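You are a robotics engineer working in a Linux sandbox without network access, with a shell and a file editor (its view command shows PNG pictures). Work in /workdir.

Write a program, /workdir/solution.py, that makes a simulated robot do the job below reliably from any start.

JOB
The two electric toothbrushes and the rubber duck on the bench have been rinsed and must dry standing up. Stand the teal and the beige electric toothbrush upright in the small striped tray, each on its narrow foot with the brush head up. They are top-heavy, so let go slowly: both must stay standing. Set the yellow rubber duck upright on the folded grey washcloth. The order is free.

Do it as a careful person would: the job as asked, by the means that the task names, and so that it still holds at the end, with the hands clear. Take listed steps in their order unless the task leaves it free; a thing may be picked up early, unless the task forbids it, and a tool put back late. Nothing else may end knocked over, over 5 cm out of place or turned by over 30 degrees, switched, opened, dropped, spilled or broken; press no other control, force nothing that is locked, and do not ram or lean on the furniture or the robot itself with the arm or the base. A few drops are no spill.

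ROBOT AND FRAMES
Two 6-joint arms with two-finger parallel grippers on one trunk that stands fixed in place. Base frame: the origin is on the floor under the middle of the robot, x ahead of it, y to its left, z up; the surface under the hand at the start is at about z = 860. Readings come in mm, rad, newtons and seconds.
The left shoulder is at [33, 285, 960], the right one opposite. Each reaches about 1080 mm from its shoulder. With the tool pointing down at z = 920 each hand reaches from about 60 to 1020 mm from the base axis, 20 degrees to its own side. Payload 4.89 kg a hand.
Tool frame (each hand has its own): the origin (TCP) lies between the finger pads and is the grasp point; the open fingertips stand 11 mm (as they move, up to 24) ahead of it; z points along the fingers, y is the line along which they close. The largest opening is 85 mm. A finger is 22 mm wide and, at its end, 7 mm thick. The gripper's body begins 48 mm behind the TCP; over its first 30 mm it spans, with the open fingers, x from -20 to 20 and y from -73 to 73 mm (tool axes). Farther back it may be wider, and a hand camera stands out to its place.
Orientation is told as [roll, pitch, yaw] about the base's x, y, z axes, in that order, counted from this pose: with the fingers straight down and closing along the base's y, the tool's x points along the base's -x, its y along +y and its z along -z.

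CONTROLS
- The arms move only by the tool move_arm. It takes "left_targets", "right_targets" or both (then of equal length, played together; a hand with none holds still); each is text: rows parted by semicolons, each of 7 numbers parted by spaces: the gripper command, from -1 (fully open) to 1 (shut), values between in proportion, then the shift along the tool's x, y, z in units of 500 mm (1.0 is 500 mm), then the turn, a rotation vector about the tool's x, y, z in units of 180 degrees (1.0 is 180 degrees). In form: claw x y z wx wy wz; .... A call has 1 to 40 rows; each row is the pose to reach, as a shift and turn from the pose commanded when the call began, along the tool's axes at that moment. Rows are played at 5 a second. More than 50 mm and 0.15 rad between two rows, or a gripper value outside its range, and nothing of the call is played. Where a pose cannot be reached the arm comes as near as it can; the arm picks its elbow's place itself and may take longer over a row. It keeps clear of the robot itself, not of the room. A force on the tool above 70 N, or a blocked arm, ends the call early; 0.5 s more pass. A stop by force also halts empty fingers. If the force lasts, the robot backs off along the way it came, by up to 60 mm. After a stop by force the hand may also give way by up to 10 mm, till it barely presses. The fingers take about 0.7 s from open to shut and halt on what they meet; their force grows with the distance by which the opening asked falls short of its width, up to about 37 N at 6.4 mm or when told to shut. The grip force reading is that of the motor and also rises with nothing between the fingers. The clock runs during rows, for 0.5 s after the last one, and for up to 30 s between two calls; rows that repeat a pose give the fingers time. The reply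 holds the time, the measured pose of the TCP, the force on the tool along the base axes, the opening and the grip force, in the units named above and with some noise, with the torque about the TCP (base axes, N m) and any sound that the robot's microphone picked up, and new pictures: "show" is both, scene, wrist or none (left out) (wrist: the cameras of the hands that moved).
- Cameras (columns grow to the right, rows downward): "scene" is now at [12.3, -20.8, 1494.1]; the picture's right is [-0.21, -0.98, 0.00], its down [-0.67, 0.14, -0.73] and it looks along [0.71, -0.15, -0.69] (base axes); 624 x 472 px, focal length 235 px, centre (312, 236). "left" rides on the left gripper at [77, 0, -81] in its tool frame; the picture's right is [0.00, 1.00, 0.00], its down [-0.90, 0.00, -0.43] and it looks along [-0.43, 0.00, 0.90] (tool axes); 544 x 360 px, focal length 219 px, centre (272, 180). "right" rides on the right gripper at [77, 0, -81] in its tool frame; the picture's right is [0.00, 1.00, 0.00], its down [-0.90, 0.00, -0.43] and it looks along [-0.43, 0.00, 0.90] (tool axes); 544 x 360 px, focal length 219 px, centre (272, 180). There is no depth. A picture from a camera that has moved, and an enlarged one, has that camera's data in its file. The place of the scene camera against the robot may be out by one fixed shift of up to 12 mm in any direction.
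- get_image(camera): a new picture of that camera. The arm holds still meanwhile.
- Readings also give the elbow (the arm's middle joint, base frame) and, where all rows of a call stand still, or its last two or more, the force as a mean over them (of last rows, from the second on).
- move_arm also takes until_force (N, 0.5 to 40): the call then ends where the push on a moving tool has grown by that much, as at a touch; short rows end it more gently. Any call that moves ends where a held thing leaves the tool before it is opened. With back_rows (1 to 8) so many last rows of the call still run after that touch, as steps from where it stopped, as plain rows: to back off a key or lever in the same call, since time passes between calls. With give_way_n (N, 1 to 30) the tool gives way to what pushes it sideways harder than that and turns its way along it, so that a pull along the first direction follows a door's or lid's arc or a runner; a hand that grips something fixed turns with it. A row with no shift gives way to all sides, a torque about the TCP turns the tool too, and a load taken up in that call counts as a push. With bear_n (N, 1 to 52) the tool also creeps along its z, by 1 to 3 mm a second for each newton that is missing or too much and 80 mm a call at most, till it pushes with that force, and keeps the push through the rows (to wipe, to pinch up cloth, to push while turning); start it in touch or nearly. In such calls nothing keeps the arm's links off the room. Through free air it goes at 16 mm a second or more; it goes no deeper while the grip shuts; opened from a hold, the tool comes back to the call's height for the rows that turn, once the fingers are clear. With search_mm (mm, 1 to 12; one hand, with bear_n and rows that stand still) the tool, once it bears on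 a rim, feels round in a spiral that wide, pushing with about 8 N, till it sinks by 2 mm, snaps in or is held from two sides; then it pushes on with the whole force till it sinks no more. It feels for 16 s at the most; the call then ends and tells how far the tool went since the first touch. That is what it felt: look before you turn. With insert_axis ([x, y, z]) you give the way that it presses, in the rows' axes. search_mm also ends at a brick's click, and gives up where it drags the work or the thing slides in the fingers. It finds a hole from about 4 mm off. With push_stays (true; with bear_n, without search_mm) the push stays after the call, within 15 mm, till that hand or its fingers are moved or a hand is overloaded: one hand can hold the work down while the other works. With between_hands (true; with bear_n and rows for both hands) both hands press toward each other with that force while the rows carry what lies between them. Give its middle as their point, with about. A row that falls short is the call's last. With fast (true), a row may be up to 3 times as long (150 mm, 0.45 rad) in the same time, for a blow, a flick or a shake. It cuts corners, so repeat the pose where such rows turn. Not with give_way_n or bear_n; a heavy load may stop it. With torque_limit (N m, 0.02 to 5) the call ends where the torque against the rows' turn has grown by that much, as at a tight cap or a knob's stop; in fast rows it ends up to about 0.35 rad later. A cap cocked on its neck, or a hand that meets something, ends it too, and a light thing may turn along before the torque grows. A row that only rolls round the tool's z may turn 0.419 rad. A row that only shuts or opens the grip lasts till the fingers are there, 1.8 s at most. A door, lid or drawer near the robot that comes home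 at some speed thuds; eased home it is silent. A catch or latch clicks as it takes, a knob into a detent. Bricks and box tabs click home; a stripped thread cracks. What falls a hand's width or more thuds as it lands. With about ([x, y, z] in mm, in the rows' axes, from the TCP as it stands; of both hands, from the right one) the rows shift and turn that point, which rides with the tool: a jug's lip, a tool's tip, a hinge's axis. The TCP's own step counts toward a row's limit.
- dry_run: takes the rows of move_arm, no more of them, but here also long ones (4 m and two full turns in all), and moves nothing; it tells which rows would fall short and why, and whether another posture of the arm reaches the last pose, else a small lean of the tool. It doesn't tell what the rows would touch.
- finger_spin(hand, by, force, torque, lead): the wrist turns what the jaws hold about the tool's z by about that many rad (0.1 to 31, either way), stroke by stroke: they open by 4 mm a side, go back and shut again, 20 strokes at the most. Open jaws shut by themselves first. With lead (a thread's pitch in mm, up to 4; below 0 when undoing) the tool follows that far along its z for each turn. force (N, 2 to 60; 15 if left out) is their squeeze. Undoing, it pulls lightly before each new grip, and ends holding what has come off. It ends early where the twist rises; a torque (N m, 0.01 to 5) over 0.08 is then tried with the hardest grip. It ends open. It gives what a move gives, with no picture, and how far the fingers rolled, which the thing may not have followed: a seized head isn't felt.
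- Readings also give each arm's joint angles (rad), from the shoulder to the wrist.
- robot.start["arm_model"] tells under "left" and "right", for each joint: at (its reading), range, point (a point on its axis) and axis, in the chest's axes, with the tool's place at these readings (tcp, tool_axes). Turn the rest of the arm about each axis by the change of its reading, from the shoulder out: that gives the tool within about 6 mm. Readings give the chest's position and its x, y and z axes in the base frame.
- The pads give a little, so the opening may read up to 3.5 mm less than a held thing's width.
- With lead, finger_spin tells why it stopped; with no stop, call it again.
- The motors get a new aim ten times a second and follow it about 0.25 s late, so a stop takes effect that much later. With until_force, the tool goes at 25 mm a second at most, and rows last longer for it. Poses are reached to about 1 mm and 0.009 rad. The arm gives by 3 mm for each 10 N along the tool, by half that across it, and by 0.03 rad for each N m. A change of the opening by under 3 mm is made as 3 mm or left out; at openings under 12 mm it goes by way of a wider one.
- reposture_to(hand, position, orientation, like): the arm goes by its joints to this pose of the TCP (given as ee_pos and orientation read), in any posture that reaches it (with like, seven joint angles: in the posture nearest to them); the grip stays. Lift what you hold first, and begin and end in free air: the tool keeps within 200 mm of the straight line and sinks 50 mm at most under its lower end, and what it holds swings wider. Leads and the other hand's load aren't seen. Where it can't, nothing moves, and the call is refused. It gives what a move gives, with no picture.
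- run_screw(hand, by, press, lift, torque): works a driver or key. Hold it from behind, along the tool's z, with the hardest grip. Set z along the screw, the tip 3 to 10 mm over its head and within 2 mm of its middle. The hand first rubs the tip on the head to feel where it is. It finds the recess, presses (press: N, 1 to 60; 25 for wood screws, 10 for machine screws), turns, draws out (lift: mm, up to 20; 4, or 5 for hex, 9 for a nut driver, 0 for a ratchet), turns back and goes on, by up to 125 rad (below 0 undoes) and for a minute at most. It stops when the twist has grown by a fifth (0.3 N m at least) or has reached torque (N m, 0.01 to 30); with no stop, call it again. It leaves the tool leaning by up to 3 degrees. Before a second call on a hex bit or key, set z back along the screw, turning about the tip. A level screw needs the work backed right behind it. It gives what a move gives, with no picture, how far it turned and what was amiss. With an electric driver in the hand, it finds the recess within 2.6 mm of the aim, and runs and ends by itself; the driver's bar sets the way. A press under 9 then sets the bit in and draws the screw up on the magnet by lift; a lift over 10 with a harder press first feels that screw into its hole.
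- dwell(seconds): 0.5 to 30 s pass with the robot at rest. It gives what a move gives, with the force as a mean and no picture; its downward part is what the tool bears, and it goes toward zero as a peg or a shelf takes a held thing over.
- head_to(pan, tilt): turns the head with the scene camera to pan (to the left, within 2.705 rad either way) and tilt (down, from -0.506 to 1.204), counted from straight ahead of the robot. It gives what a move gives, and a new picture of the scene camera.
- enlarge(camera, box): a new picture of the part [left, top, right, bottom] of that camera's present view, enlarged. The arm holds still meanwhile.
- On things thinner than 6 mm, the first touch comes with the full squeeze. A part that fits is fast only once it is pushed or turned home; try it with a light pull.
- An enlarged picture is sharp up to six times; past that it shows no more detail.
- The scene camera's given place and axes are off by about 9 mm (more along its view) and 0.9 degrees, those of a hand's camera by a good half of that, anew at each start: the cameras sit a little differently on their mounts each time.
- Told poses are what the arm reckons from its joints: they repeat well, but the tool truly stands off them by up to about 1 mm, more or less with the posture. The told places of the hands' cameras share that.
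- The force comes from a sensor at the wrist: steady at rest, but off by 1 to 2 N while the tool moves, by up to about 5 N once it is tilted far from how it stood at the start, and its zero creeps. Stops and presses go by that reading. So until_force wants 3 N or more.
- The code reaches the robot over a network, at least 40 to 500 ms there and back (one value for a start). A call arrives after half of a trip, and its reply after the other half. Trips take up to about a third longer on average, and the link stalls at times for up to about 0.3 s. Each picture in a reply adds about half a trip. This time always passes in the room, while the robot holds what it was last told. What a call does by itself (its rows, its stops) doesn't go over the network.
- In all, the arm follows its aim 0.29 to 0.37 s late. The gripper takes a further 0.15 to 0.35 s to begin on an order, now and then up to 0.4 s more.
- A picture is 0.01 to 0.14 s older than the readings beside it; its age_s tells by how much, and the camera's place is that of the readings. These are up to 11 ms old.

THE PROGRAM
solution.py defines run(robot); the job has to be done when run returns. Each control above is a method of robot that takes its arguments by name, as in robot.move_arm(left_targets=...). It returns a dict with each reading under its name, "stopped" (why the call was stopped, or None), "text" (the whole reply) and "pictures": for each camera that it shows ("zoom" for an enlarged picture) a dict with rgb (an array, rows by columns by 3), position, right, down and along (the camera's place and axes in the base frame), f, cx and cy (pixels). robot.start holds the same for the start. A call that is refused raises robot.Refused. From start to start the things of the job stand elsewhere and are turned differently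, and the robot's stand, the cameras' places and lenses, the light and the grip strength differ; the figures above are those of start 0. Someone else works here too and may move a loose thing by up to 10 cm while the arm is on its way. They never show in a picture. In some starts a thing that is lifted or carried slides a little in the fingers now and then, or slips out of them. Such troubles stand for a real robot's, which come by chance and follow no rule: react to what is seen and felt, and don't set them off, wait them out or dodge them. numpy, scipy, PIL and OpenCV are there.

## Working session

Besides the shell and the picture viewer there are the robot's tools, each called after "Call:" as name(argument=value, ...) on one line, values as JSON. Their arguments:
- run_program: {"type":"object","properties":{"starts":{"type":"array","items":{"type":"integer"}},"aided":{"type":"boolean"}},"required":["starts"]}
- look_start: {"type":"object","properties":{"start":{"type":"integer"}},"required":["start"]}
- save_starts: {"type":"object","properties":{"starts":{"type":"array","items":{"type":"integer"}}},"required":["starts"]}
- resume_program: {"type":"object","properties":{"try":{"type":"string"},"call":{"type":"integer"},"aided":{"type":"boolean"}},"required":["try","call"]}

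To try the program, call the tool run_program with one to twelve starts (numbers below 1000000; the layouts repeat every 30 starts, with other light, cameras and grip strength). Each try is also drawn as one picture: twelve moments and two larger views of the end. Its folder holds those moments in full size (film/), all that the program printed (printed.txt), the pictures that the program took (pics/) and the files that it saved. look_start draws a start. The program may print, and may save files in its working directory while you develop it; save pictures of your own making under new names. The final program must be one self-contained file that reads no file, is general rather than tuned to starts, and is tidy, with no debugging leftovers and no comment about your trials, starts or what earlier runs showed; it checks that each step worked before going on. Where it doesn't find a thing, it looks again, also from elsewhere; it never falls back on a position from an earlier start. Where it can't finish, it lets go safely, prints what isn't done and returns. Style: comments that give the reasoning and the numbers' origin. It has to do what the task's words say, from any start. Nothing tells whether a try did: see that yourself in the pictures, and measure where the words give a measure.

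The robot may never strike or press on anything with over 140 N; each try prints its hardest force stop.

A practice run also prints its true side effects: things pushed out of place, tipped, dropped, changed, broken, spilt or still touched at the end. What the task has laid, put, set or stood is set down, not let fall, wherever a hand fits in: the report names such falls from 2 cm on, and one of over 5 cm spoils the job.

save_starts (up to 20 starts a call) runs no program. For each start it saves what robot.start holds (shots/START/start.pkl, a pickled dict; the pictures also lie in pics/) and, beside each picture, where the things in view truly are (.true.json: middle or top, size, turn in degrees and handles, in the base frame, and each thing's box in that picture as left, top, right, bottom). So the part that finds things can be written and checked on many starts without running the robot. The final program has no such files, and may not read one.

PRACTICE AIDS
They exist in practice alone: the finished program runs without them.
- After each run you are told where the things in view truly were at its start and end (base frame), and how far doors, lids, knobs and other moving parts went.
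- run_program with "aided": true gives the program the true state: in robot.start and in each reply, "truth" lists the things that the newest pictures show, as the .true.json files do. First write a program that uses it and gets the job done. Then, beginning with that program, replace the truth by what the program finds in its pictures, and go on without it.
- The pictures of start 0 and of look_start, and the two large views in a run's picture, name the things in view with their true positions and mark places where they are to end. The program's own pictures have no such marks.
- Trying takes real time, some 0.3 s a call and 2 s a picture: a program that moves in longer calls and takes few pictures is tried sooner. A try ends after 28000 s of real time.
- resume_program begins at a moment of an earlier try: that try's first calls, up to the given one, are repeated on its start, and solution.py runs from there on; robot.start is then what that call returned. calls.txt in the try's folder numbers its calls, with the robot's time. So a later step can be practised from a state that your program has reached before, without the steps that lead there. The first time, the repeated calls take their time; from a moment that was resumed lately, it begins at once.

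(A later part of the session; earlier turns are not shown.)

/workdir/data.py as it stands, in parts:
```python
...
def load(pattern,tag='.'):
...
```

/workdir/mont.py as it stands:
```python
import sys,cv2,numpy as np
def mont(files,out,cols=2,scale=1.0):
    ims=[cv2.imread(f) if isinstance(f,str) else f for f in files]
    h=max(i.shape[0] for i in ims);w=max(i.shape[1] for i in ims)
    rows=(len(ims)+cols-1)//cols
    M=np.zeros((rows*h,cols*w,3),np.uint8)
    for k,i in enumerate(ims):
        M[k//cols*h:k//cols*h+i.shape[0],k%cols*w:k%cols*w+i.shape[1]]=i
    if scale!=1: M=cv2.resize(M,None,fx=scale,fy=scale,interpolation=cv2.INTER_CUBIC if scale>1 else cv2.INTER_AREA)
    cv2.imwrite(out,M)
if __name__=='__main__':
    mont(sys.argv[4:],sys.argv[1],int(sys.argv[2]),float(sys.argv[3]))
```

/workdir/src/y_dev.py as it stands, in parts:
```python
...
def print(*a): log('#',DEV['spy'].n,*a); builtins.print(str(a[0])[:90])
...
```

Call:
run_program(starts=[120,121,122,123,124,125,126,127,128,129])

```text
start 120: the program ran to its end; ended at 244 s after 138 calls; force stops 0; side effects: none; picture: runs/023_start120/film.png
truly, at the start (base frame, mm): electric toothbrush middle [754.0, 20.0, 877.0], turned 90.0 degrees; trinket tray top [616.0, 105.0, 864.0], turned -1.0 degrees; electric toothbrush middle [711.0, 335.0, 877.0], turned 90.0 degrees; rubber duck middle [651.0, -111.0, 898.0], turned 159.0 degrees; folded washcloth middle [717.0, -382.0, 870.0], turned 88.0 degrees; striped tray middle [616.0, 105.0, 875.0], turned -1.0 degrees; rechargeable battery middle [805.0, 180.0, 867.0], turned 110.0 degrees; rechargeable battery middle [850.0, 180.0, 867.0], turned 100.0 degrees; makeup brush middle [795.0, 341.0, 866.0], turned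 88.0 degrees; toothbrush head middle [822.0, 335.0, 880.0], turned 90.0 degrees; makeup brush middle [845.0, 341.0, 866.0], turned 93.0 degrees; rechargeable battery middle [895.0, 180.0, 867.0], turned 90.0 degrees; toothbrush head middle [866.0, 20.0, 880.0], turned 90.0 degrees; press-on nail stand middle [805.0, -250.0, 872.0], turned 90.0 degrees; gel brush middle [805.0, -88.0, 865.0], turned 96.0 degrees; dosing cup middle [925.0, 370.0, 888.0], turned 90.0 degrees
truly, at the end (base frame, mm): electric toothbrush middle [649.0, 84.0, 939.0], turned 131.0 degrees; trinket tray top [616.0, 105.0, 864.0], turned -1.0 degrees; electric toothbrush middle [582.0, 126.0, 939.0], turned 50.0 degrees; rubber duck middle [718.0, -382.0, 919.0], turned 159.0 degrees; folded washcloth middle [717.0, -382.0, 870.0], turned 87.0 degrees
truly, parts that move: nail lamp key slides from 0 (shut) to 2 (open) mm: -0 at the start, -0 to -0 on the way, -0 at the end; nails drawer slides from 0 (shut) to 285 (open) mm: 0 at the start, 0 to 0 on the way, 0 at the end; uv sanitizer lid turns from 0 (shut) to 105 (open) degrees: -0 at the start, -0 to -0 on the way, -0 at the end; dental drawer slides from 0 (shut) to 285 (open) mm: 0 at the start, 0 to 0 on the way, 0 at the end; uv start key slides from 0 (shut) to 2 (open) mm: -0 at the start, -0 to -0 on the way, -0 at the end; toothbrush power key slides from 0 (shut) to 2 (open) mm: 0.2 at the start, 0.2 to 0.2 on the way, 0.2 at the end; sunday lid turns from 0 (shut) to 120 (open) degrees: -0 at the start, -0 to -0 on the way, -0 at the end; saturday lid turns from 0 (shut) to 120 (open) degrees: -0 at the start, -0 to -0 on the way, -0 at the end
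Setback: stopped in row 3 (right hand): the held thing left the tool.
Setback: stopped in row 6 (right hand): the held thing left the tool.

start 121: the program ran to its end; ended at 130 s after 93 calls; force stops 0; side effects: none; picture: runs/023_start121/film.png
truly, at the start (base frame, mm): electric toothbrush middle [754.0, -30.0, 877.0], turned 90.0 degrees; trinket tray top [618.0, 140.0, 864.0], turned -72.0 degrees; electric toothbrush middle [711.0, 285.0, 877.0], turned 90.0 degrees; rubber duck middle [551.0, -27.0, 898.0], turned 152.0 degrees; folded washcloth middle [588.0, -289.0, 870.0], turned -108.0 degrees; striped tray middle [618.0, 140.0, 875.0], turned -72.0 degrees; press-on nail stand middle [805.0, -300.0, 872.0], turned 90.0 degrees; gel brush middle [805.0, -138.0, 865.0], turned 96.0 degrees; makeup brush middle [795.0, 291.0, 866.0], turned 88.0 degrees; toothbrush head middle [822.0, 285.0, 880.0], turned 90.0 degrees; rechargeable battery middle [805.0, 130.0, 867.0], turned 110.0 degrees; press-on nail stand middle [885.0, -300.0, 872.0], turned 90.0 degrees; makeup brush middle [845.0, 291.0, 866.0], turned 93.0 degrees; toothbrush middle [805.0, -500.0, 868.0], turned 92.0 degrees; rechargeable battery middle [850.0, 130.0, 867.0], turned 100.0 degrees; gel polish pot middle [895.0, -180.0, 869.0], turned 90.0 degrees
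truly, at the end (base frame, mm): electric toothbrush middle [694.0, 30.0, 877.0], turned 90.0 degrees; trinket tray top [618.0, 140.0, 864.0], turned -72.0 degrees; electric toothbrush middle [711.0, 285.0, 877.0], turned 90.0 degrees; rubber duck middle [586.0, -285.0, 919.0], turned 152.0 degrees; folded washcloth middle [588.0, -289.0, 870.0], turned -108.0 degrees; striped tray middle [618.0, 140.0, 875.0], turned -72.0 degrees; gel brush middle [805.0, -138.0, 865.0], turned 96.0 degrees; toothbrush head middle [805.0, 31.0, 880.0], turned 90.0 degrees; rechargeable battery middle [805.0, 130.0, 867.0], turned 110.0 degrees; nails drawer middle [642.0, -50.0, 667.0], slid to 0.0 (shut 0.0, open 285.0); press-on nail stand middle [805.0, -300.0, 872.0], turned 90.0 degrees; rechargeable battery middle [850.0, 130.0, 867.0], turned 100.0 degrees; gel polish pot middle [895.0, -180.0, 869.0], turned 90.0 degrees; rechargeable battery middle [895.0, 130.0, 867.0], turned 90.0 degrees; press-on nail stand middle [885.0, -300.0, 872.0], turned 90.0 degrees; toothbrush head middle [822.0, 285.0, 880.0], turned 90.0 degrees
truly, parts that move: nails drawer slides from 0 (shut) to 285 (open) mm: 0 at the start, 0 to 0 on the way, 0 at the end; dental drawer slides from 0 (shut) to 285 (open) mm: 0 at the start, 0 to 0 on the way, 0 at the end; nail lamp key slides from 0 (shut) to 2 (open) mm: -0 at the start, -0 to -0 on the way, -0 at the end
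Setback: the right arm fell short.
Setback: the right arm fell short.
Setback: the right arm fell short.
Setback: the right arm fell short.
Setback: the right arm fell short.
Setback: the right arm fell short.
Setback: the right arm fell short.
Setback: the right arm fell short.
Setback: the right arm fell short.
Setback: the right arm fell short.
Setback: the right arm fell short.
Setback: the right arm fell short.
Setback: the right arm fell short.
Setback: the right arm fell short.
Setback: the right arm fell short.
Setback: the right arm fell short.
Setback: the right arm fell short.
Setback: the right arm fell short.
Setback: the right arm fell short.
Setback: the right arm fell short.
Setback: the right arm fell short.
Setback: the right arm fell short.
Setback: the right arm fell short.
Setback: the right arm fell short.
Setback: the right arm fell short.
Setback: the right arm fell short.
Setback: the right arm fell short.
Setback: the right arm fell short.
Setback: the right arm fell short.
Setback: the right arm fell short.
Setback: the right arm fell short.
Setback: the right arm fell short.
Setback: the right arm fell short.
Setback: the right arm fell short.
Setback: the right arm fell short.
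Setback: the right arm fell short.
Setback: the right arm fell short.
Setback: the right arm fell short.
Setback: the right arm fell short.
Setback: the right arm fell short.
Setback: the right arm fell short.
Setback: the right arm fell short.
Setback: the right arm fell short.
Setback: the right arm fell short.
Setback: the right arm fell short.
Setback: the right arm fell short.
Setback: the right arm fell short.
Not done: the beige toothbrush does not stand in the striped tray.
Not done: the teal toothbrush does not stand in the striped tray.

start 122: the program ran to its end; ended at 1126 s after 531 calls; force stops 0; side effects: sonic brush on the floor; sonic brush/cap on the floor; trinket tray was pushed out of place; aa was pushed out of place; picture: runs/023_start122/film.png
truly, at the start (base frame, mm): electric toothbrush middle [754.0, -30.0, 877.0], turned 90.0 degrees; trinket tray top [613.0, 122.0, 864.0], turned 92.0 degrees; electric toothbrush middle [711.0, 285.0, 877.0], turned 90.0 degrees; rubber duck middle [582.0, -156.0, 898.0], turned -83.0 degrees; folded washcloth middle [576.0, -439.0, 870.0], turned 20.0 degrees; striped tray middle [613.0, 122.0, 875.0], turned 92.0 degrees; gel brush middle [805.0, -138.0, 865.0], turned 96.0 degrees; press-on nail stand middle [805.0, -300.0, 872.0], turned 90.0 degrees; rechargeable battery middle [805.0, 130.0, 867.0], turned 110.0 degrees; makeup brush middle [795.0, 291.0, 866.0], turned 88.0 degrees; toothbrush head middle [822.0, 285.0, 880.0], turned 90.0 degrees; rechargeable battery middle [850.0, 130.0, 867.0], turned 100.0 degrees; press-on nail stand middle [885.0, -300.0, 872.0], turned 90.0 degrees; gel polish pot middle [895.0, -180.0, 869.0], turned 90.0 degrees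; makeup brush middle [845.0, 291.0, 866.0], turned 93.0 degrees; toothbrush head middle [866.0, -30.0, 880.0], turned 90.0 degrees
truly, at the end (base frame, mm): electric toothbrush middle [649.0, -31.0, 873.0], turned -74.0 degrees; trinket tray top [592.0, 34.0, 864.0], turned 105.0 degrees; electric toothbrush middle [485.0, -437.0, 14.0], turned -80.0 degrees; rubber duck middle [574.0, -439.0, 919.0], turned -85.0 degrees; folded washcloth middle [576.0, -439.0, 870.0], turned 20.0 degrees
truly, parts that move: nails drawer slides from 0 (shut) to 285 (open) mm: 0 at the start, 0 to 0 on the way, 0 at the end; dental drawer slides from 0 (shut) to 285 (open) mm: 0 at the start, 0 to 0 on the way, 0 at the end; nail lamp key slides from 0 (shut) to 2 (open) mm: -0 at the start, -0 to -0 on the way, -0 at the end; toothbrush power key slides from 0 (shut) to 2 (open) mm: -0 at the start, -0 to 0.2 on the way, -0 at the end; sunday lid turns from 0 (shut) to 120 (open) degrees: -0 at the start, -0 to -0 on the way, -0 at the end; saturday lid turns from 0 (shut) to 120 (open) degrees: -0 at the start, -0 to -0 on the way, -0 at the end; friday lid turns from 0 (shut) to 120 (open) degrees: -0 at the start, -0 to -0 on the way, -0 at the end; thursday lid turns from 0 (shut) to 120 (open) degrees: -0 at the start, -0 to -0 on the way, -0 at the end
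Setback: stopped in row 3 (right hand): the held thing left the tool.
Setback: stopped in row 10 (right hand): the held thing left the tool.
Setback: stopped in row 11 (right hand): the held thing left the tool.
Setback: stopped in row 3 (left hand): the held thing left the tool.
Setback: the striped tray is out of sight or does not stay in one place.
Setback: stopped in row 17 (left hand): the held thing left the tool.
Setback: the teal toothbrush no longer stands in its place.
Setback: the teal toothbrush is nowhere to be seen.
Setback: the striped tray is out of sight or does not stay in one place.
Setback: the striped tray is out of sight or does not stay in one place.
Setback: the teal toothbrush is nowhere to be seen.
Setback: the striped tray is out of sight or does not stay in one place.
Setback: the striped tray is out of sight or does not stay in one place.
Setback: the striped tray is out of sight or does not stay in one place.
Setback: the striped tray is out of sight or does not stay in one place.
Setback: the teal toothbrush is nowhere to be seen.
Not done: the beige toothbrush does not stand in the striped tray.
Not done: the teal toothbrush does not stand in the striped tray.

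start 123: the program ran to its end; ended at 191 s after 102 calls; force stops 0; side effects: none; picture: runs/023_start123/film.png
truly, at the start (base frame, mm): electric toothbrush middle [704.0, -30.0, 877.0], turned 90.0 degrees; trinket tray top [554.0, 97.0, 864.0], turned 24.0 degrees; electric toothbrush middle [661.0, 285.0, 877.0], turned 90.0 degrees; rubber duck middle [641.0, -181.0, 898.0], turned 84.0 degrees; folded washcloth middle [567.0, -310.0, 870.0], turned -99.0 degrees; striped tray middle [554.0, 97.0, 875.0], turned 24.0 degrees; rechargeable battery middle [755.0, 130.0, 867.0], turned 110.0 degrees; press-on nail stand middle [755.0, -300.0, 872.0], turned 90.0 degrees; toothbrush head middle [772.0, 285.0, 880.0], turned 90.0 degrees; makeup brush middle [745.0, 291.0, 866.0], turned 88.0 degrees; rechargeable battery middle [800.0, 130.0, 867.0], turned 100.0 degrees; gel brush middle [755.0, -138.0, 865.0], turned 96.0 degrees; makeup brush middle [795.0, 291.0, 866.0], turned 93.0 degrees; press-on nail stand middle [835.0, -300.0, 872.0], turned 90.0 degrees; rechargeable battery middle [845.0, 130.0, 867.0], turned 90.0 degrees; toothbrush head middle [816.0, -30.0, 880.0], turned 90.0 degrees
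truly, at the end (base frame, mm): electric toothbrush middle [531.0, 66.0, 939.0], turned 130.0 degrees; trinket tray top [554.0, 97.0, 864.0], turned 24.0 degrees; electric toothbrush middle [577.0, 128.0, 939.0], turned -58.0 degrees; rubber duck middle [563.0, -308.0, 919.0], turned 83.0 degrees; folded washcloth middle [567.0, -310.0, 870.0], turned -99.0 degrees
truly, parts that move: nail lamp key slides from 0 (shut) to 2 (open) mm: -0 at the start, -0 to -0 on the way, -0 at the end; nails drawer slides from 0 (shut) to 285 (open) mm: 0 at the start, 0 to 0 on the way, 0 at the end; dental drawer slides from 0 (shut) to 285 (open) mm: 0 at the start, 0 to 0 on the way, 0 at the end; toothbrush power key slides from 0 (shut) to 2 (open) mm: 0.2 at the start, -0 to 0.2 on the way, -0 at the end; sunday lid turns from 0 (shut) to 120 (open) degrees: -0 at the start, -0 to -0 on the way, -0 at the end; saturday lid turns from 0 (shut) to 120 (open) degrees: -0 at the start, -0 to -0 on the way, -0 at the end; friday lid turns from 0 (shut) to 120 (open) degrees: -0 at the start, -0 to -0 on the way, -0 at the end; thursday lid turns from 0 (shut) to 120 (open) degrees: -0 at the start, -0 to -0 on the way, -0 at the end
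Setback: stopped in row 3 (left hand): the held thing left the tool.

start 124: the program ran to its end; ended at 195 s after 102 calls; force stops 0; side effects: none; picture: runs/023_start124/film.png
truly, at the start (base frame, mm): electric toothbrush middle [754.0, -80.0, 877.0], turned 90.0 degrees; trinket tray top [608.0, 20.0, 864.0], turned -85.0 degrees; electric toothbrush middle [711.0, 235.0, 877.0], turned 90.0 degrees; rubber duck middle [573.0, -128.0, 898.0], turned -20.0 degrees; folded washcloth middle [664.0, -416.0, 870.0], turned -106.0 degrees; striped tray middle [608.0, 20.0, 875.0], turned -85.0 degrees; makeup brush middle [795.0, 241.0, 866.0], turned 88.0 degrees; toothbrush head middle [822.0, 235.0, 880.0], turned 90.0 degrees; rechargeable battery middle [805.0, 80.0, 867.0], turned 110.0 degrees; makeup brush middle [845.0, 241.0, 866.0], turned 93.0 degrees; rechargeable battery middle [850.0, 80.0, 867.0], turned 100.0 degrees; fizzy tablet middle [845.0, 370.0, 863.0], turned 90.0 degrees; rechargeable battery middle [895.0, 80.0, 867.0], turned 90.0 degrees; dosing cup middle [925.0, 270.0, 888.0], turned 90.0 degrees; fizzy tablet middle [845.0, 410.0, 863.0], turned 90.0 degrees; fizzy tablet middle [885.0, 370.0, 863.0], turned 90.0 degrees
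truly, at the end (base frame, mm): electric toothbrush middle [590.0, -16.0, 939.0], turned 130.0 degrees; trinket tray top [608.0, 20.0, 864.0], turned -85.0 degrees; electric toothbrush middle [625.0, 56.0, 939.0], turned 50.0 degrees; rubber duck middle [661.0, -415.0, 919.0], turned -20.0 degrees; folded washcloth middle [664.0, -416.0, 870.0], turned -106.0 degrees
truly, parts that move: nails drawer slides from 0 (shut) to 285 (open) mm: 0 at the start, 0 to 0 on the way, 0 at the end; dental drawer slides from 0 (shut) to 285 (open) mm: 0 at the start, 0 to 0 on the way, 0 at the end; nail lamp key slides from 0 (shut) to 2 (open) mm: -0 at the start, -0 to -0 on the way, -0 at the end; toothbrush power key slides from 0 (shut) to 2 (open) mm: 0.1 at the start, -0 to 0.1 on the way, -0 at the end; sunday lid turns from 0 (shut) to 120 (open) degrees: -0 at the start, -0 to -0 on the way, -0 at the end; saturday lid turns from 0 (shut) to 120 (open) degrees: -0 at the start, -0 to -0 on the way, -0 at the end; friday lid turns from 0 (shut) to 120 (open) degrees: -0 at the start, -0 to -0 on the way, -0 at the end; thursday lid turns from 0 (shut) to 120 (open) degrees: -0 at the start, -0 to -0 on the way, -0 at the end

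start 125: the program ran to its end; ended at 163 s after 102 calls; force stops 0; side effects: none; picture: runs/023_start125/film.png
truly, at the start (base frame, mm): electric toothbrush middle [754.0, -30.0, 877.0], turned 90.0 degrees; trinket tray top [585.0, 87.0, 864.0], turned 166.0 degrees; electric toothbrush middle [711.0, 285.0, 877.0], turned 90.0 degrees; rubber duck middle [557.0, -127.0, 898.0], turned 162.0 degrees; folded washcloth middle [558.0, -398.0, 870.0], turned -141.0 degrees; press-on nail stand middle [805.0, -300.0, 872.0], turned 90.0 degrees; gel brush middle [805.0, -138.0, 865.0], turned 96.0 degrees; striped tray middle [585.0, 87.0, 875.0], turned 166.0 degrees; press-on nail stand middle [885.0, -300.0, 872.0], turned 90.0 degrees; gel polish pot middle [895.0, -180.0, 869.0], turned 90.0 degrees; toothbrush middle [805.0, -500.0, 868.0], turned 92.0 degrees; makeup brush middle [795.0, 291.0, 866.0], turned 88.0 degrees; toothbrush head middle [822.0, 285.0, 880.0], turned 90.0 degrees; rechargeable battery middle [805.0, 130.0, 867.0], turned 110.0 degrees; comb middle [860.0, -500.0, 862.0], turned 92.0 degrees
truly, at the end (base frame, mm): electric toothbrush middle [614.0, 60.0, 939.0], turned 132.0 degrees; trinket tray top [585.0, 87.0, 864.0], turned 166.0 degrees; electric toothbrush middle [557.0, 115.0, 939.0], turned 48.0 degrees; rubber duck middle [554.0, -397.0, 919.0], turned 162.0 degrees; folded washcloth middle [558.0, -398.0, 870.0], turned -142.0 degrees
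truly, parts that move: nails drawer slides from 0 (shut) to 285 (open) mm: 0 at the start, 0 to 0 on the way, 0 at the end; dental drawer slides from 0 (shut) to 285 (open) mm: 0 at the start, 0 to 0 on the way, 0 at the end; nail lamp key slides from 0 (shut) to 2 (open) mm: -0 at the start, -0 to -0 on the way, -0 at the end; toothbrush power key slides from 0 (shut) to 2 (open) mm: 0.2 at the start, -0 to 0.2 on the way, -0 at the end; sunday lid turns from 0 (shut) to 120 (open) degrees: -0 at the start, -0 to -0 on the way, -0 at the end; saturday lid turns from 0 (shut) to 120 (open) degrees: -0 at the start, -0 to -0 on the way, -0 at the end; friday lid turns from 0 (shut) to 120 (open) degrees: -0 at the start, -0 to -0 on the way, -0 at the end; thursday lid turns from 0 (shut) to 120 (open) degrees: -0 at the start, -0 to -0 on the way, -0 at the end

start 126: the program ran to its end; ended at 272 s after 168 calls; force stops 0; side effects: none; picture: runs/023_start126/film.png
truly, at the start (base frame, mm): electric toothbrush middle [804.0, -80.0, 877.0], turned 90.0 degrees; trinket tray top [613.0, -43.0, 864.0], turned -90.0 degrees; electric toothbrush middle [761.0, 235.0, 877.0], turned 90.0 degrees; rubber duck middle [646.0, -232.0, 898.0], turned 82.0 degrees; folded washcloth middle [733.0, -437.0, 870.0], turned 82.0 degrees; striped tray middle [613.0, -43.0, 875.0], turned -90.0 degrees; press-on nail stand middle [855.0, -350.0, 872.0], turned 90.0 degrees; gel brush middle [855.0, -188.0, 865.0], turned 96.0 degrees; makeup brush middle [845.0, 241.0, 866.0], turned 88.0 degrees; toothbrush head middle [872.0, 235.0, 880.0], turned 90.0 degrees; rechargeable battery middle [855.0, 80.0, 867.0], turned 110.0 degrees; makeup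 brush middle [895.0, 241.0, 866.0], turned 93.0 degrees; press-on nail stand middle [935.0, -350.0, 872.0], turned 90.0 degrees
truly, at the end (base frame, mm): electric toothbrush middle [595.0, -71.0, 939.0], turned 66.0 degrees; trinket tray top [611.0, -38.0, 864.0], turned -88.0 degrees; electric toothbrush middle [630.0, -3.0, 939.0], turned 55.0 degrees; rubber duck middle [737.0, -441.0, 919.0], turned 82.0 degrees; folded washcloth middle [733.0, -437.0, 870.0], turned 82.0 degrees
truly, parts that move: nails drawer slides from 0 (shut) to 285 (open) mm: 0 at the start, 0 to 0 on the way, 0 at the end; dental drawer slides from 0 (shut) to 285 (open) mm: 0 at the start, 0 to 0 on the way, 0 at the end; nail lamp key slides from 0 (shut) to 2 (open) mm: -0 at the start, -0 to -0 on the way, -0 at the end; toothbrush power key slides from 0 (shut) to 2 (open) mm: -0 at the start, -0 to -0 on the way, -0 at the end; sunday lid turns from 0 (shut) to 120 (open) degrees: -0 at the start, -0 to -0 on the way, -0 at the end; saturday lid turns from 0 (shut) to 120 (open) degrees: -0 at the start, -0 to -0 on the way, -0 at the end; friday lid turns from 0 (shut) to 120 (open) degrees: -0 at the start, -0 to -0 on the way, -0 at the end; thursday lid turns from 0 (shut) to 120 (open) degrees: -0 at the start, -0 to -0 on the way, -0 at the end
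Setback: the rubber duck is not where it was.
Setback: stopped in row 3 (right hand): the held thing left the tool.
Setback: stopped in row 11 (right hand): the held thing left the tool.
Setback: stopped in row 4 (right hand): the held thing left the tool.

start 127: the program ran to its end; ended at 147 s after 93 calls; force stops 0; side effects: none; picture: runs/023_start127/film.png
truly, at the start (base frame, mm): electric toothbrush middle [704.0, 20.0, 877.0], turned 90.0 degrees; trinket tray top [588.0, 172.0, 864.0], turned 123.0 degrees; electric toothbrush middle [661.0, 335.0, 877.0], turned 90.0 degrees; rubber duck middle [549.0, -73.0, 898.0], turned -52.0 degrees; folded washcloth middle [622.0, -442.0, 870.0], turned 47.0 degrees; press-on nail stand middle [755.0, -250.0, 872.0], turned 90.0 degrees; striped tray middle [588.0, 172.0, 875.0], turned 123.0 degrees; gel brush middle [755.0, -88.0, 865.0], turned 96.0 degrees; press-on nail stand middle [835.0, -250.0, 872.0], turned 90.0 degrees; gel polish pot middle [845.0, -130.0, 869.0], turned 90.0 degrees; rechargeable battery middle [755.0, 180.0, 867.0], turned 110.0 degrees; toothbrush middle [755.0, -450.0, 868.0], turned 92.0 degrees; rechargeable battery middle [800.0, 180.0, 867.0], turned 100.0 degrees; comb middle [810.0, -450.0, 862.0], turned 92.0 degrees; toothbrush head middle [772.0, 335.0, 880.0], turned 90.0 degrees; makeup brush middle [745.0, 341.0, 866.0], turned 88.0 degrees
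truly, at the end (base frame, mm): electric toothbrush middle [592.0, 130.0, 939.0], turned 30.0 degrees; trinket tray top [588.0, 172.0, 864.0], turned 123.0 degrees; electric toothbrush middle [586.0, 212.0, 939.0], turned 49.0 degrees; rubber duck middle [623.0, -445.0, 919.0], turned -58.0 degrees; folded washcloth middle [622.0, -442.0, 870.0], turned 47.0 degrees; toothbrush head middle [587.0, 212.0, 1050.0], turned 49.0 degrees
truly, parts that move: nails drawer slides from 0 (shut) to 285 (open) mm: 0 at the start, 0 to 0 on the way, 0 at the end; dental drawer slides from 0 (shut) to 285 (open) mm: 0 at the start, 0 to 0 on the way, 0 at the end; sunday lid turns from 0 (shut) to 120 (open) degrees: -0 at the start, -0 to -0 on the way, -0 at the end; saturday lid turns from 0 (shut) to 120 (open) degrees: -0 at the start, -0 to -0 on the way, -0 at the end; friday lid turns from 0 (shut) to 120 (open) degrees: -0 at the start, -0 to -0 on the way, -0 at the end; thursday lid turns from 0 (shut) to 120 (open) degrees: -0 at the start, -0 to -0 on the way, -0 at the end; wednesday lid turns from 0 (shut) to 120 (open) degrees: -0 at the start, -0 to -0 on the way, -0 at the end; tuesday lid turns from 0 (shut) to 120 (open) degrees: -0 at the start, -0 to -0 on the way, -0 at the end
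Setback: the rubber duck is not where it was.

start 128: the program ran to its end; ended at 185 s after 102 calls; force stops 0; side effects: none; picture: runs/023_start128/film.png
truly, at the start (base frame, mm): electric toothbrush middle [804.0, 20.0, 877.0], turned 90.0 degrees; trinket tray top [622.0, 182.0, 864.0], turned -159.0 degrees; electric toothbrush middle [761.0, 335.0, 877.0], turned 90.0 degrees; rubber duck middle [632.0, 9.0, 898.0], turned -53.0 degrees; folded washcloth middle [614.0, -138.0, 870.0], turned -37.0 degrees; striped tray middle [622.0, 182.0, 875.0], turned -159.0 degrees; makeup brush middle [845.0, 341.0, 866.0], turned 88.0 degrees; toothbrush head middle [872.0, 335.0, 880.0], turned 90.0 degrees; rechargeable battery middle [855.0, 180.0, 867.0], turned 110.0 degrees; makeup brush middle [895.0, 341.0, 866.0], turned 93.0 degrees; gel brush middle [855.0, -88.0, 865.0], turned 96.0 degrees; press-on nail stand middle [855.0, -250.0, 872.0], turned 90.0 degrees; fizzy tablet middle [895.0, 470.0, 863.0], turned 90.0 degrees; rechargeable battery middle [900.0, 180.0, 867.0], turned 100.0 degrees; fizzy tablet middle [895.0, 510.0, 863.0], turned 90.0 degrees; sunday lid middle [849.0, 597.0, 888.0], turned to -0.0 degrees (shut 0.0, open 120.0)
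truly, at the end (base frame, mm): electric toothbrush middle [596.0, 151.0, 939.0], turned 30.0 degrees; trinket tray top [622.0, 182.0, 864.0], turned -159.0 degrees; electric toothbrush middle [646.0, 213.0, 939.0], turned 50.0 degrees; rubber duck middle [610.0, -138.0, 919.0], turned -53.0 degrees; folded washcloth middle [614.0, -138.0, 870.0], turned -37.0 degrees
truly, parts that move: sunday lid turns from 0 (shut) to 120 (open) degrees: -0 at the start, -0 to -0 on the way, -0 at the end; nails drawer slides from 0 (shut) to 285 (open) mm: 0 at the start, 0 to 0 on the way, 0 at the end; saturday lid turns from 0 (shut) to 120 (open) degrees: -0 at the start, -0 to -0 on the way, -0 at the end; friday lid turns from 0 (shut) to 120 (open) degrees: -0 at the start, -0 to -0 on the way, -0 at the end; thursday lid turns from 0 (shut) to 120 (open) degrees: -0 at the start, -0 to -0 on the way, -0 at the end; wednesday lid turns from 0 (shut) to 120 (open) degrees: -0 at the start, -0 to -0 on the way, -0 at the end; tuesday lid turns from 0 (shut) to 120 (open) degrees: -0 at the start, -0 to -0 on the way, -0 at the end

start 129: the program ran to its end; ended at 170 s after 105 calls; force stops 0; side effects: none; picture: runs/023_start129/film.png
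truly, at the start (base frame, mm): electric toothbrush middle [804.0, 20.0, 877.0], turned 90.0 degrees; trinket tray top [673.0, 197.0, 864.0], turned 15.0 degrees; electric toothbrush middle [761.0, 335.0, 877.0], turned 90.0 degrees; rubber duck middle [778.0, -105.0, 898.0], turned 0.0 degrees; folded washcloth middle [710.0, -317.0, 870.0], turned 33.0 degrees; striped tray middle [673.0, 197.0, 875.0], turned 15.0 degrees; makeup brush middle [845.0, 341.0, 866.0], turned 88.0 degrees; toothbrush head middle [872.0, 335.0, 880.0], turned 90.0 degrees; press-on nail stand middle [855.0, -250.0, 872.0], turned 90.0 degrees; rechargeable battery middle [855.0, 180.0, 867.0], turned 110.0 degrees; makeup brush middle [895.0, 341.0, 866.0], turned 93.0 degrees; gel brush middle [855.0, -88.0, 865.0], turned 96.0 degrees; rechargeable battery middle [900.0, 180.0, 867.0], turned 100.0 degrees
truly, at the end (base frame, mm): electric toothbrush middle [646.0, 168.0, 939.0], turned 50.0 degrees; trinket tray top [673.0, 197.0, 864.0], turned 15.0 degrees; electric toothbrush middle [700.0, 226.0, 939.0], turned 30.0 degrees; rubber duck middle [708.0, -319.0, 919.0], turned 0.0 degrees; folded washcloth middle [710.0, -317.0, 870.0], turned 33.0 degrees
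truly, parts that move: nail lamp key slides from 0 (shut) to 2 (open) mm: -0 at the start, -0 to -0 on the way, -0 at the end; nails drawer slides from 0 (shut) to 285 (open) mm: 0 at the start, 0 to 0 on the way, 0 at the end; toothbrush power key slides from 0 (shut) to 2 (open) mm: 0.2 at the start, -0 to 0.2 on the way, -0 at the end; dental drawer slides from 0 (shut) to 285 (open) mm: 0 at the start, 0 to 0 on the way, 0 at the end; uv start key slides from 0 (shut) to 2 (open) mm: -0 at the start, -0 to -0 on the way, -0 at the end; sunday lid turns from 0 (shut) to 120 (open) degrees: -0 at the start, -0 to -0 on the way, -0 at the end; saturday lid turns from 0 (shut) to 120 (open) degrees: -0 at the start, -0 to -0 on the way, -0 at the end; friday lid turns from 0 (shut) to 120 (open) degrees: -0 at the start, -0 to -0 on the way, -0 at the end
```

```bash
cd /workdir; sed -n 30,52p runs/023_start121/calls.txt | tr '\n' ';'; ls runs/023_start121/pics | tr '\n' ' '
```

```text
30 48.5 s get_image;31 48.8 s enlarge;32 51.5 s move_arm;33 51.6 s get_image;34 51.9 s enlarge;35 61.8 s move_arm;36 62.0 s get_image;37 63.2 s move_arm;38 65.7 s move_arm;39 65.8 s get_image;40 67.8 s move_arm;41 69.1 s move_arm;42 70.6 s move_arm;43 73.0 s move_arm;44 79.7 s move_arm;45 82.6 s move_arm;46 84.5 s move_arm;47 86.2 s move_arm;48 87.1 s move_arm;49 88.1 s move_arm;50 89.0 s move_arm;51 90.0 s move_arm;52 90.9 s move_arm;000_left.json 000_left.png 000_right.json 000_right.png 000_scene.json 000_scene.png 004_scene.json 004_scene.png 005_zoom.json 005_zoom.png 006_zoom.json 006_zoom.png 009_right.json 009_right.png 010_zoom.json 010_zoom.png 012_right.json 012_right.png 016_right.json 016_right.png 021_right.json 021_right.png 023_right.json 023_right.png 029_right.json 029_right.png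 032_scene.json 032_scene.png 033_zoom.json 033_zoom.png 034_zoom.json 034_zoom.png 036_right.json 036_right.png 037_zoom.json 037_zoom.png 040_right.json 040_right.png 041_zoom.json 041_zoom.png 044_right.json 044_right.png 047_right.json 047_right.png 
```

View /workdir/runs/023_start121/film.png

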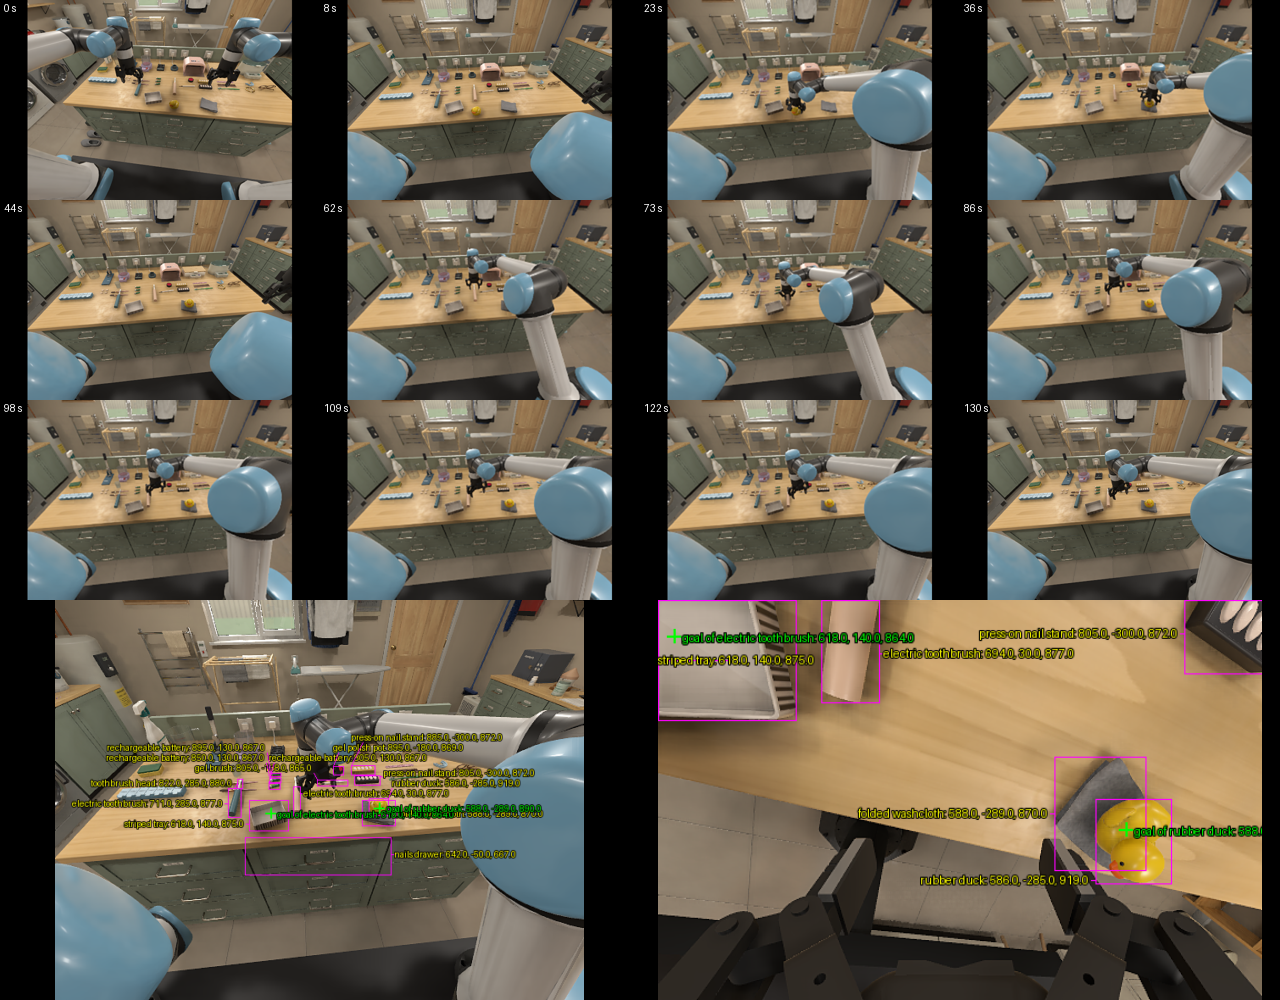

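```bash
cd /workdir && python3 - <<'E'
import glob,os,cv2
from mont import mont
fs=sorted(glob.glob('runs/023_start122/pics/*.png'))
out=[]
for i,f in enumerate(fs):
    if f.endswith('scene.png') and i>2:
        im=cv2.imread(fs[i+1])[150:400,180:624]; cv2.putText(im,os.path.basename(fs[i+1])[:3],(5,25),0,.8,(0,0,255),2); out.append(im)
print(len(out)); mont(out[:16],'v/a.png',4,1.0)
print(' '.join(os.path.basename(f)[:5] for f in fs[:150]))
E
```

```text
21
000_l 000_r 000_s 004_s 005_z 006_z 009_r 010_z 012_r 016_r 024_s 025_z 026_z 028_r 029_z 032_r 036_r 045_s 046_z 047_z 049_r 050_z 053_r 057_r 062_r 064_r 070_r 073_s 074_z 075_z 077_r 078_z 081_r 084_r 096_s 097_z 098_z 100_r 101_z 104_r 107_r 116_s 117_z 118_z 120_l 121_z 123_l 124_z 127_l 130_l 137_s 138_z 139_z 141_l 142_z 144_l 145_z 148_l 151_l 156_l 158_l 160_l 163_l 165_l 175_s 176_z 177_z 179_l 180_z 182_l 183_z 185_l 189_l 196_s 197_z 198_z 200_l 201_z 203_l 204_z 206_l 209_l 214_l 216_l 217_z 225_l 227_s 228_z 229_z 231_l 232_z 234_l 235_z 238_r 241_r 252_s 253_z 254_z 256_r 257_z 259_r 260_z 262_r 265_r 270_r 279_s 280_z 281_z 283_l 286_r 288_r 291_l 293_l 296_l 299_r 301_r 304_l 306_l 308_s 309_z 310_z 312_r 313_z 315_r 316_z 318_r 321_r 326_r 328_r 330_r 332_r 334_r 343_s 344_z 345_z 347_r 348_z 350_r 351_z 354_l 357_l 362_l 364_l 366_l 368_l 370_l 379_s 380_z 381_z 383_l
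```

View /workdir/v/a.png

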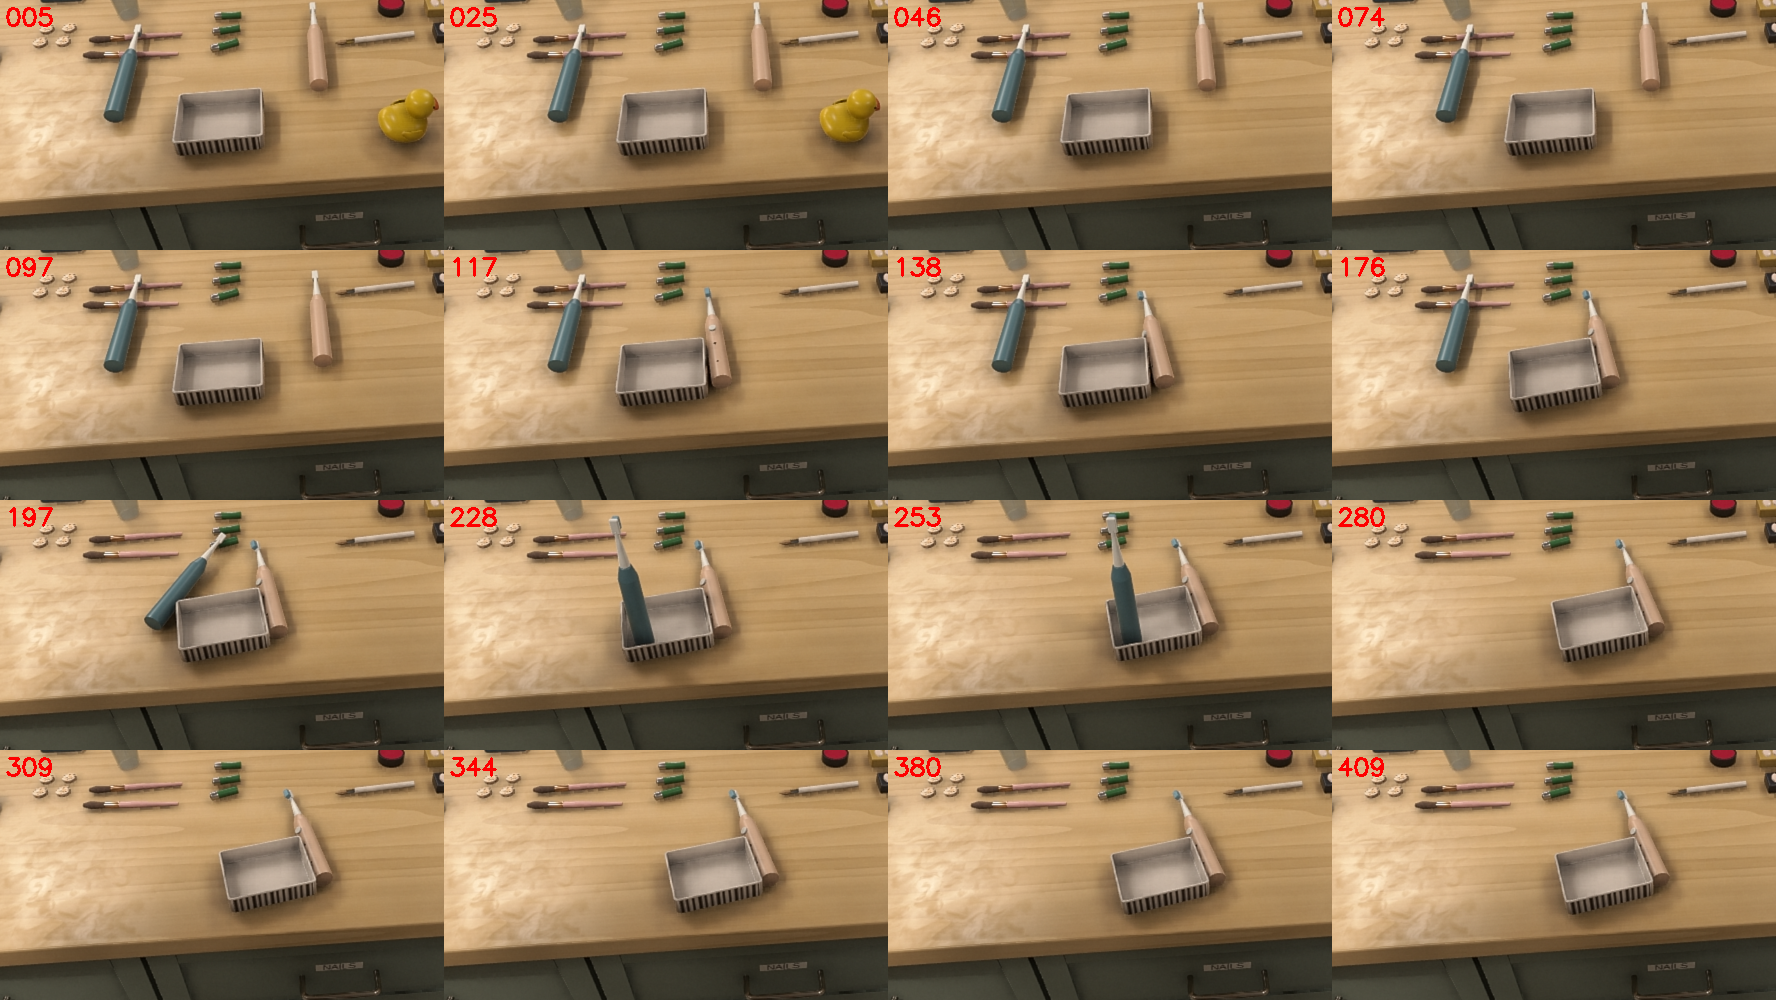

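```bash
cd /workdir && python3 mont.py v/a.png 3 1.0 runs/023_start122/pics/{130_left,151_left,156_left,241_right,265_right,270_right}.png
```

```text
(no output)
```

View /workdir/v/a.png

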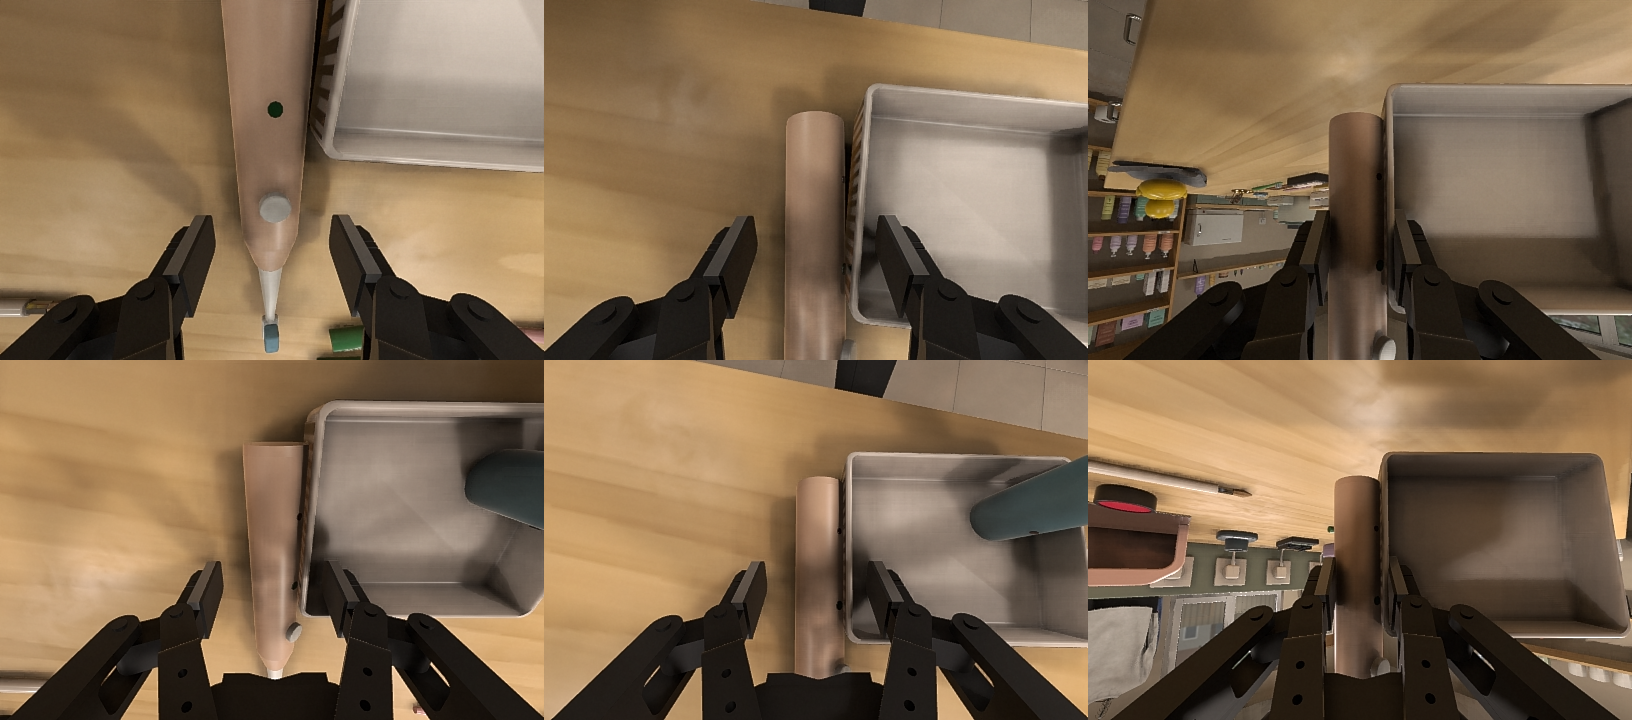

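```bash
cd /workdir && grep -h "L.take" runs/*/log.txt | sed 's/.* s \([0-9-]*\) opening \(.*\)/\1 \2/' | python3 -c "
import sys,collections
D=collections.defaultdict(list)
for l in sys.stdin:
    p=l.split()
    if len(p)==2: D[p[0]].append(float(p[1]))
for k,v in D.items(): v.sort(); print(k,len(v),v[:4],v[-4:])
"; python3 - <<'E'
import pickle
S=pickle.load(open('/workdir/shots/60/start.pkl','rb'))
print(S['arm_model']['right']['range'],S['right_joint angles'],S['left_joint angles'])
E
sed -n 1,200p t_fallen.py
```

```text
25 82 [59.1, 67.5, 67.5, 67.5] [68.0, 68.4, 68.4, 68.9]
168 2 [10.8, 10.9] [10.8, 10.9]
72 151 [26.4, 26.4, 26.5, 26.9] [27.4, 27.4, 27.4, 27.4]
14 1 [28.9] [28.9]
126 2 [25.7, 25.7] [25.7, 25.7]
58 10 [27.5, 27.5, 27.5, 27.5] [27.6, 27.6, 27.6, 27.6]
133 2 [25.6, 25.7] [25.6, 25.7]
31 1 [68.0] [68.0]
52 13 [41.3, 41.6, 41.6, 41.6] [42.7, 42.9, 42.9, 43.2]
[[-2.96706, 2.96706], [-1.65806, 1.95477], [0.0, 0.0], [0.03491, 2.86234], [-1.15192, 4.76475], [-2.96706, 2.96706], [-3.05433, 3.05433]] [0.049, -0.115, 0.0, 1.77, 1.655, 1.571, 0.047] [0.127, 0.164, 0.0, 1.499, 1.663, 1.571, 0.127]
from t_plan import *
def case(i):
    rng=np.random.default_rng(i); job=setup(i%30); B=job.bench
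    solve(job,B.duck); solve(job,B.brushes[0]); t=B.brushes[1]
    while True:
        if i%3:
            f=rng.uniform([-46,-33],[46,33]); a=rng.uniform(0,360); h=heading(a)
            d=min((62*np.sign(h[0])-f[0])/h[0],(49*np.sign(h[1])-f[1])/h[1])
            if d<35: continue
            sl=np.arctan(25.5/d) if d>75 else -np.arctan(38/(222-d))
            ax=h*np.cos(sl)+UP*np.sin(sl); foot=at_height(f,44)+h*d-ax*d/np.cos(sl); kind='rim%.0f'%np.degrees(sl)
        else:
            k=rng.integers(4); n=heading(90*k); ax=heading(90*k+rng.choice((-90,90))); foot=n*((64,51)[k%2]+15)+ax*(rng.uniform(-60,60)-75)+15*UP; kind='wall'
        t.pose=compose(B.tray.pose,(foot,swing(UP,ax)))
        if B.brushes[0].distances(place(t.pose,t.points)).min()>2: break
    gap=B.brushes[0].distances(place(t.pose,t.points)).min(); t0=time.time()
    return f'{i} {kind} b{bearing(t.axis):.0f} gap{gap:.0f}'+solve(job,t)+' %.0fs'%(time.time()-t0)
from multiprocessing import Pool
for s in Pool(2).imap(case,map(int,sys.argv[1:] or range(36))): print(s,flush=True)
```

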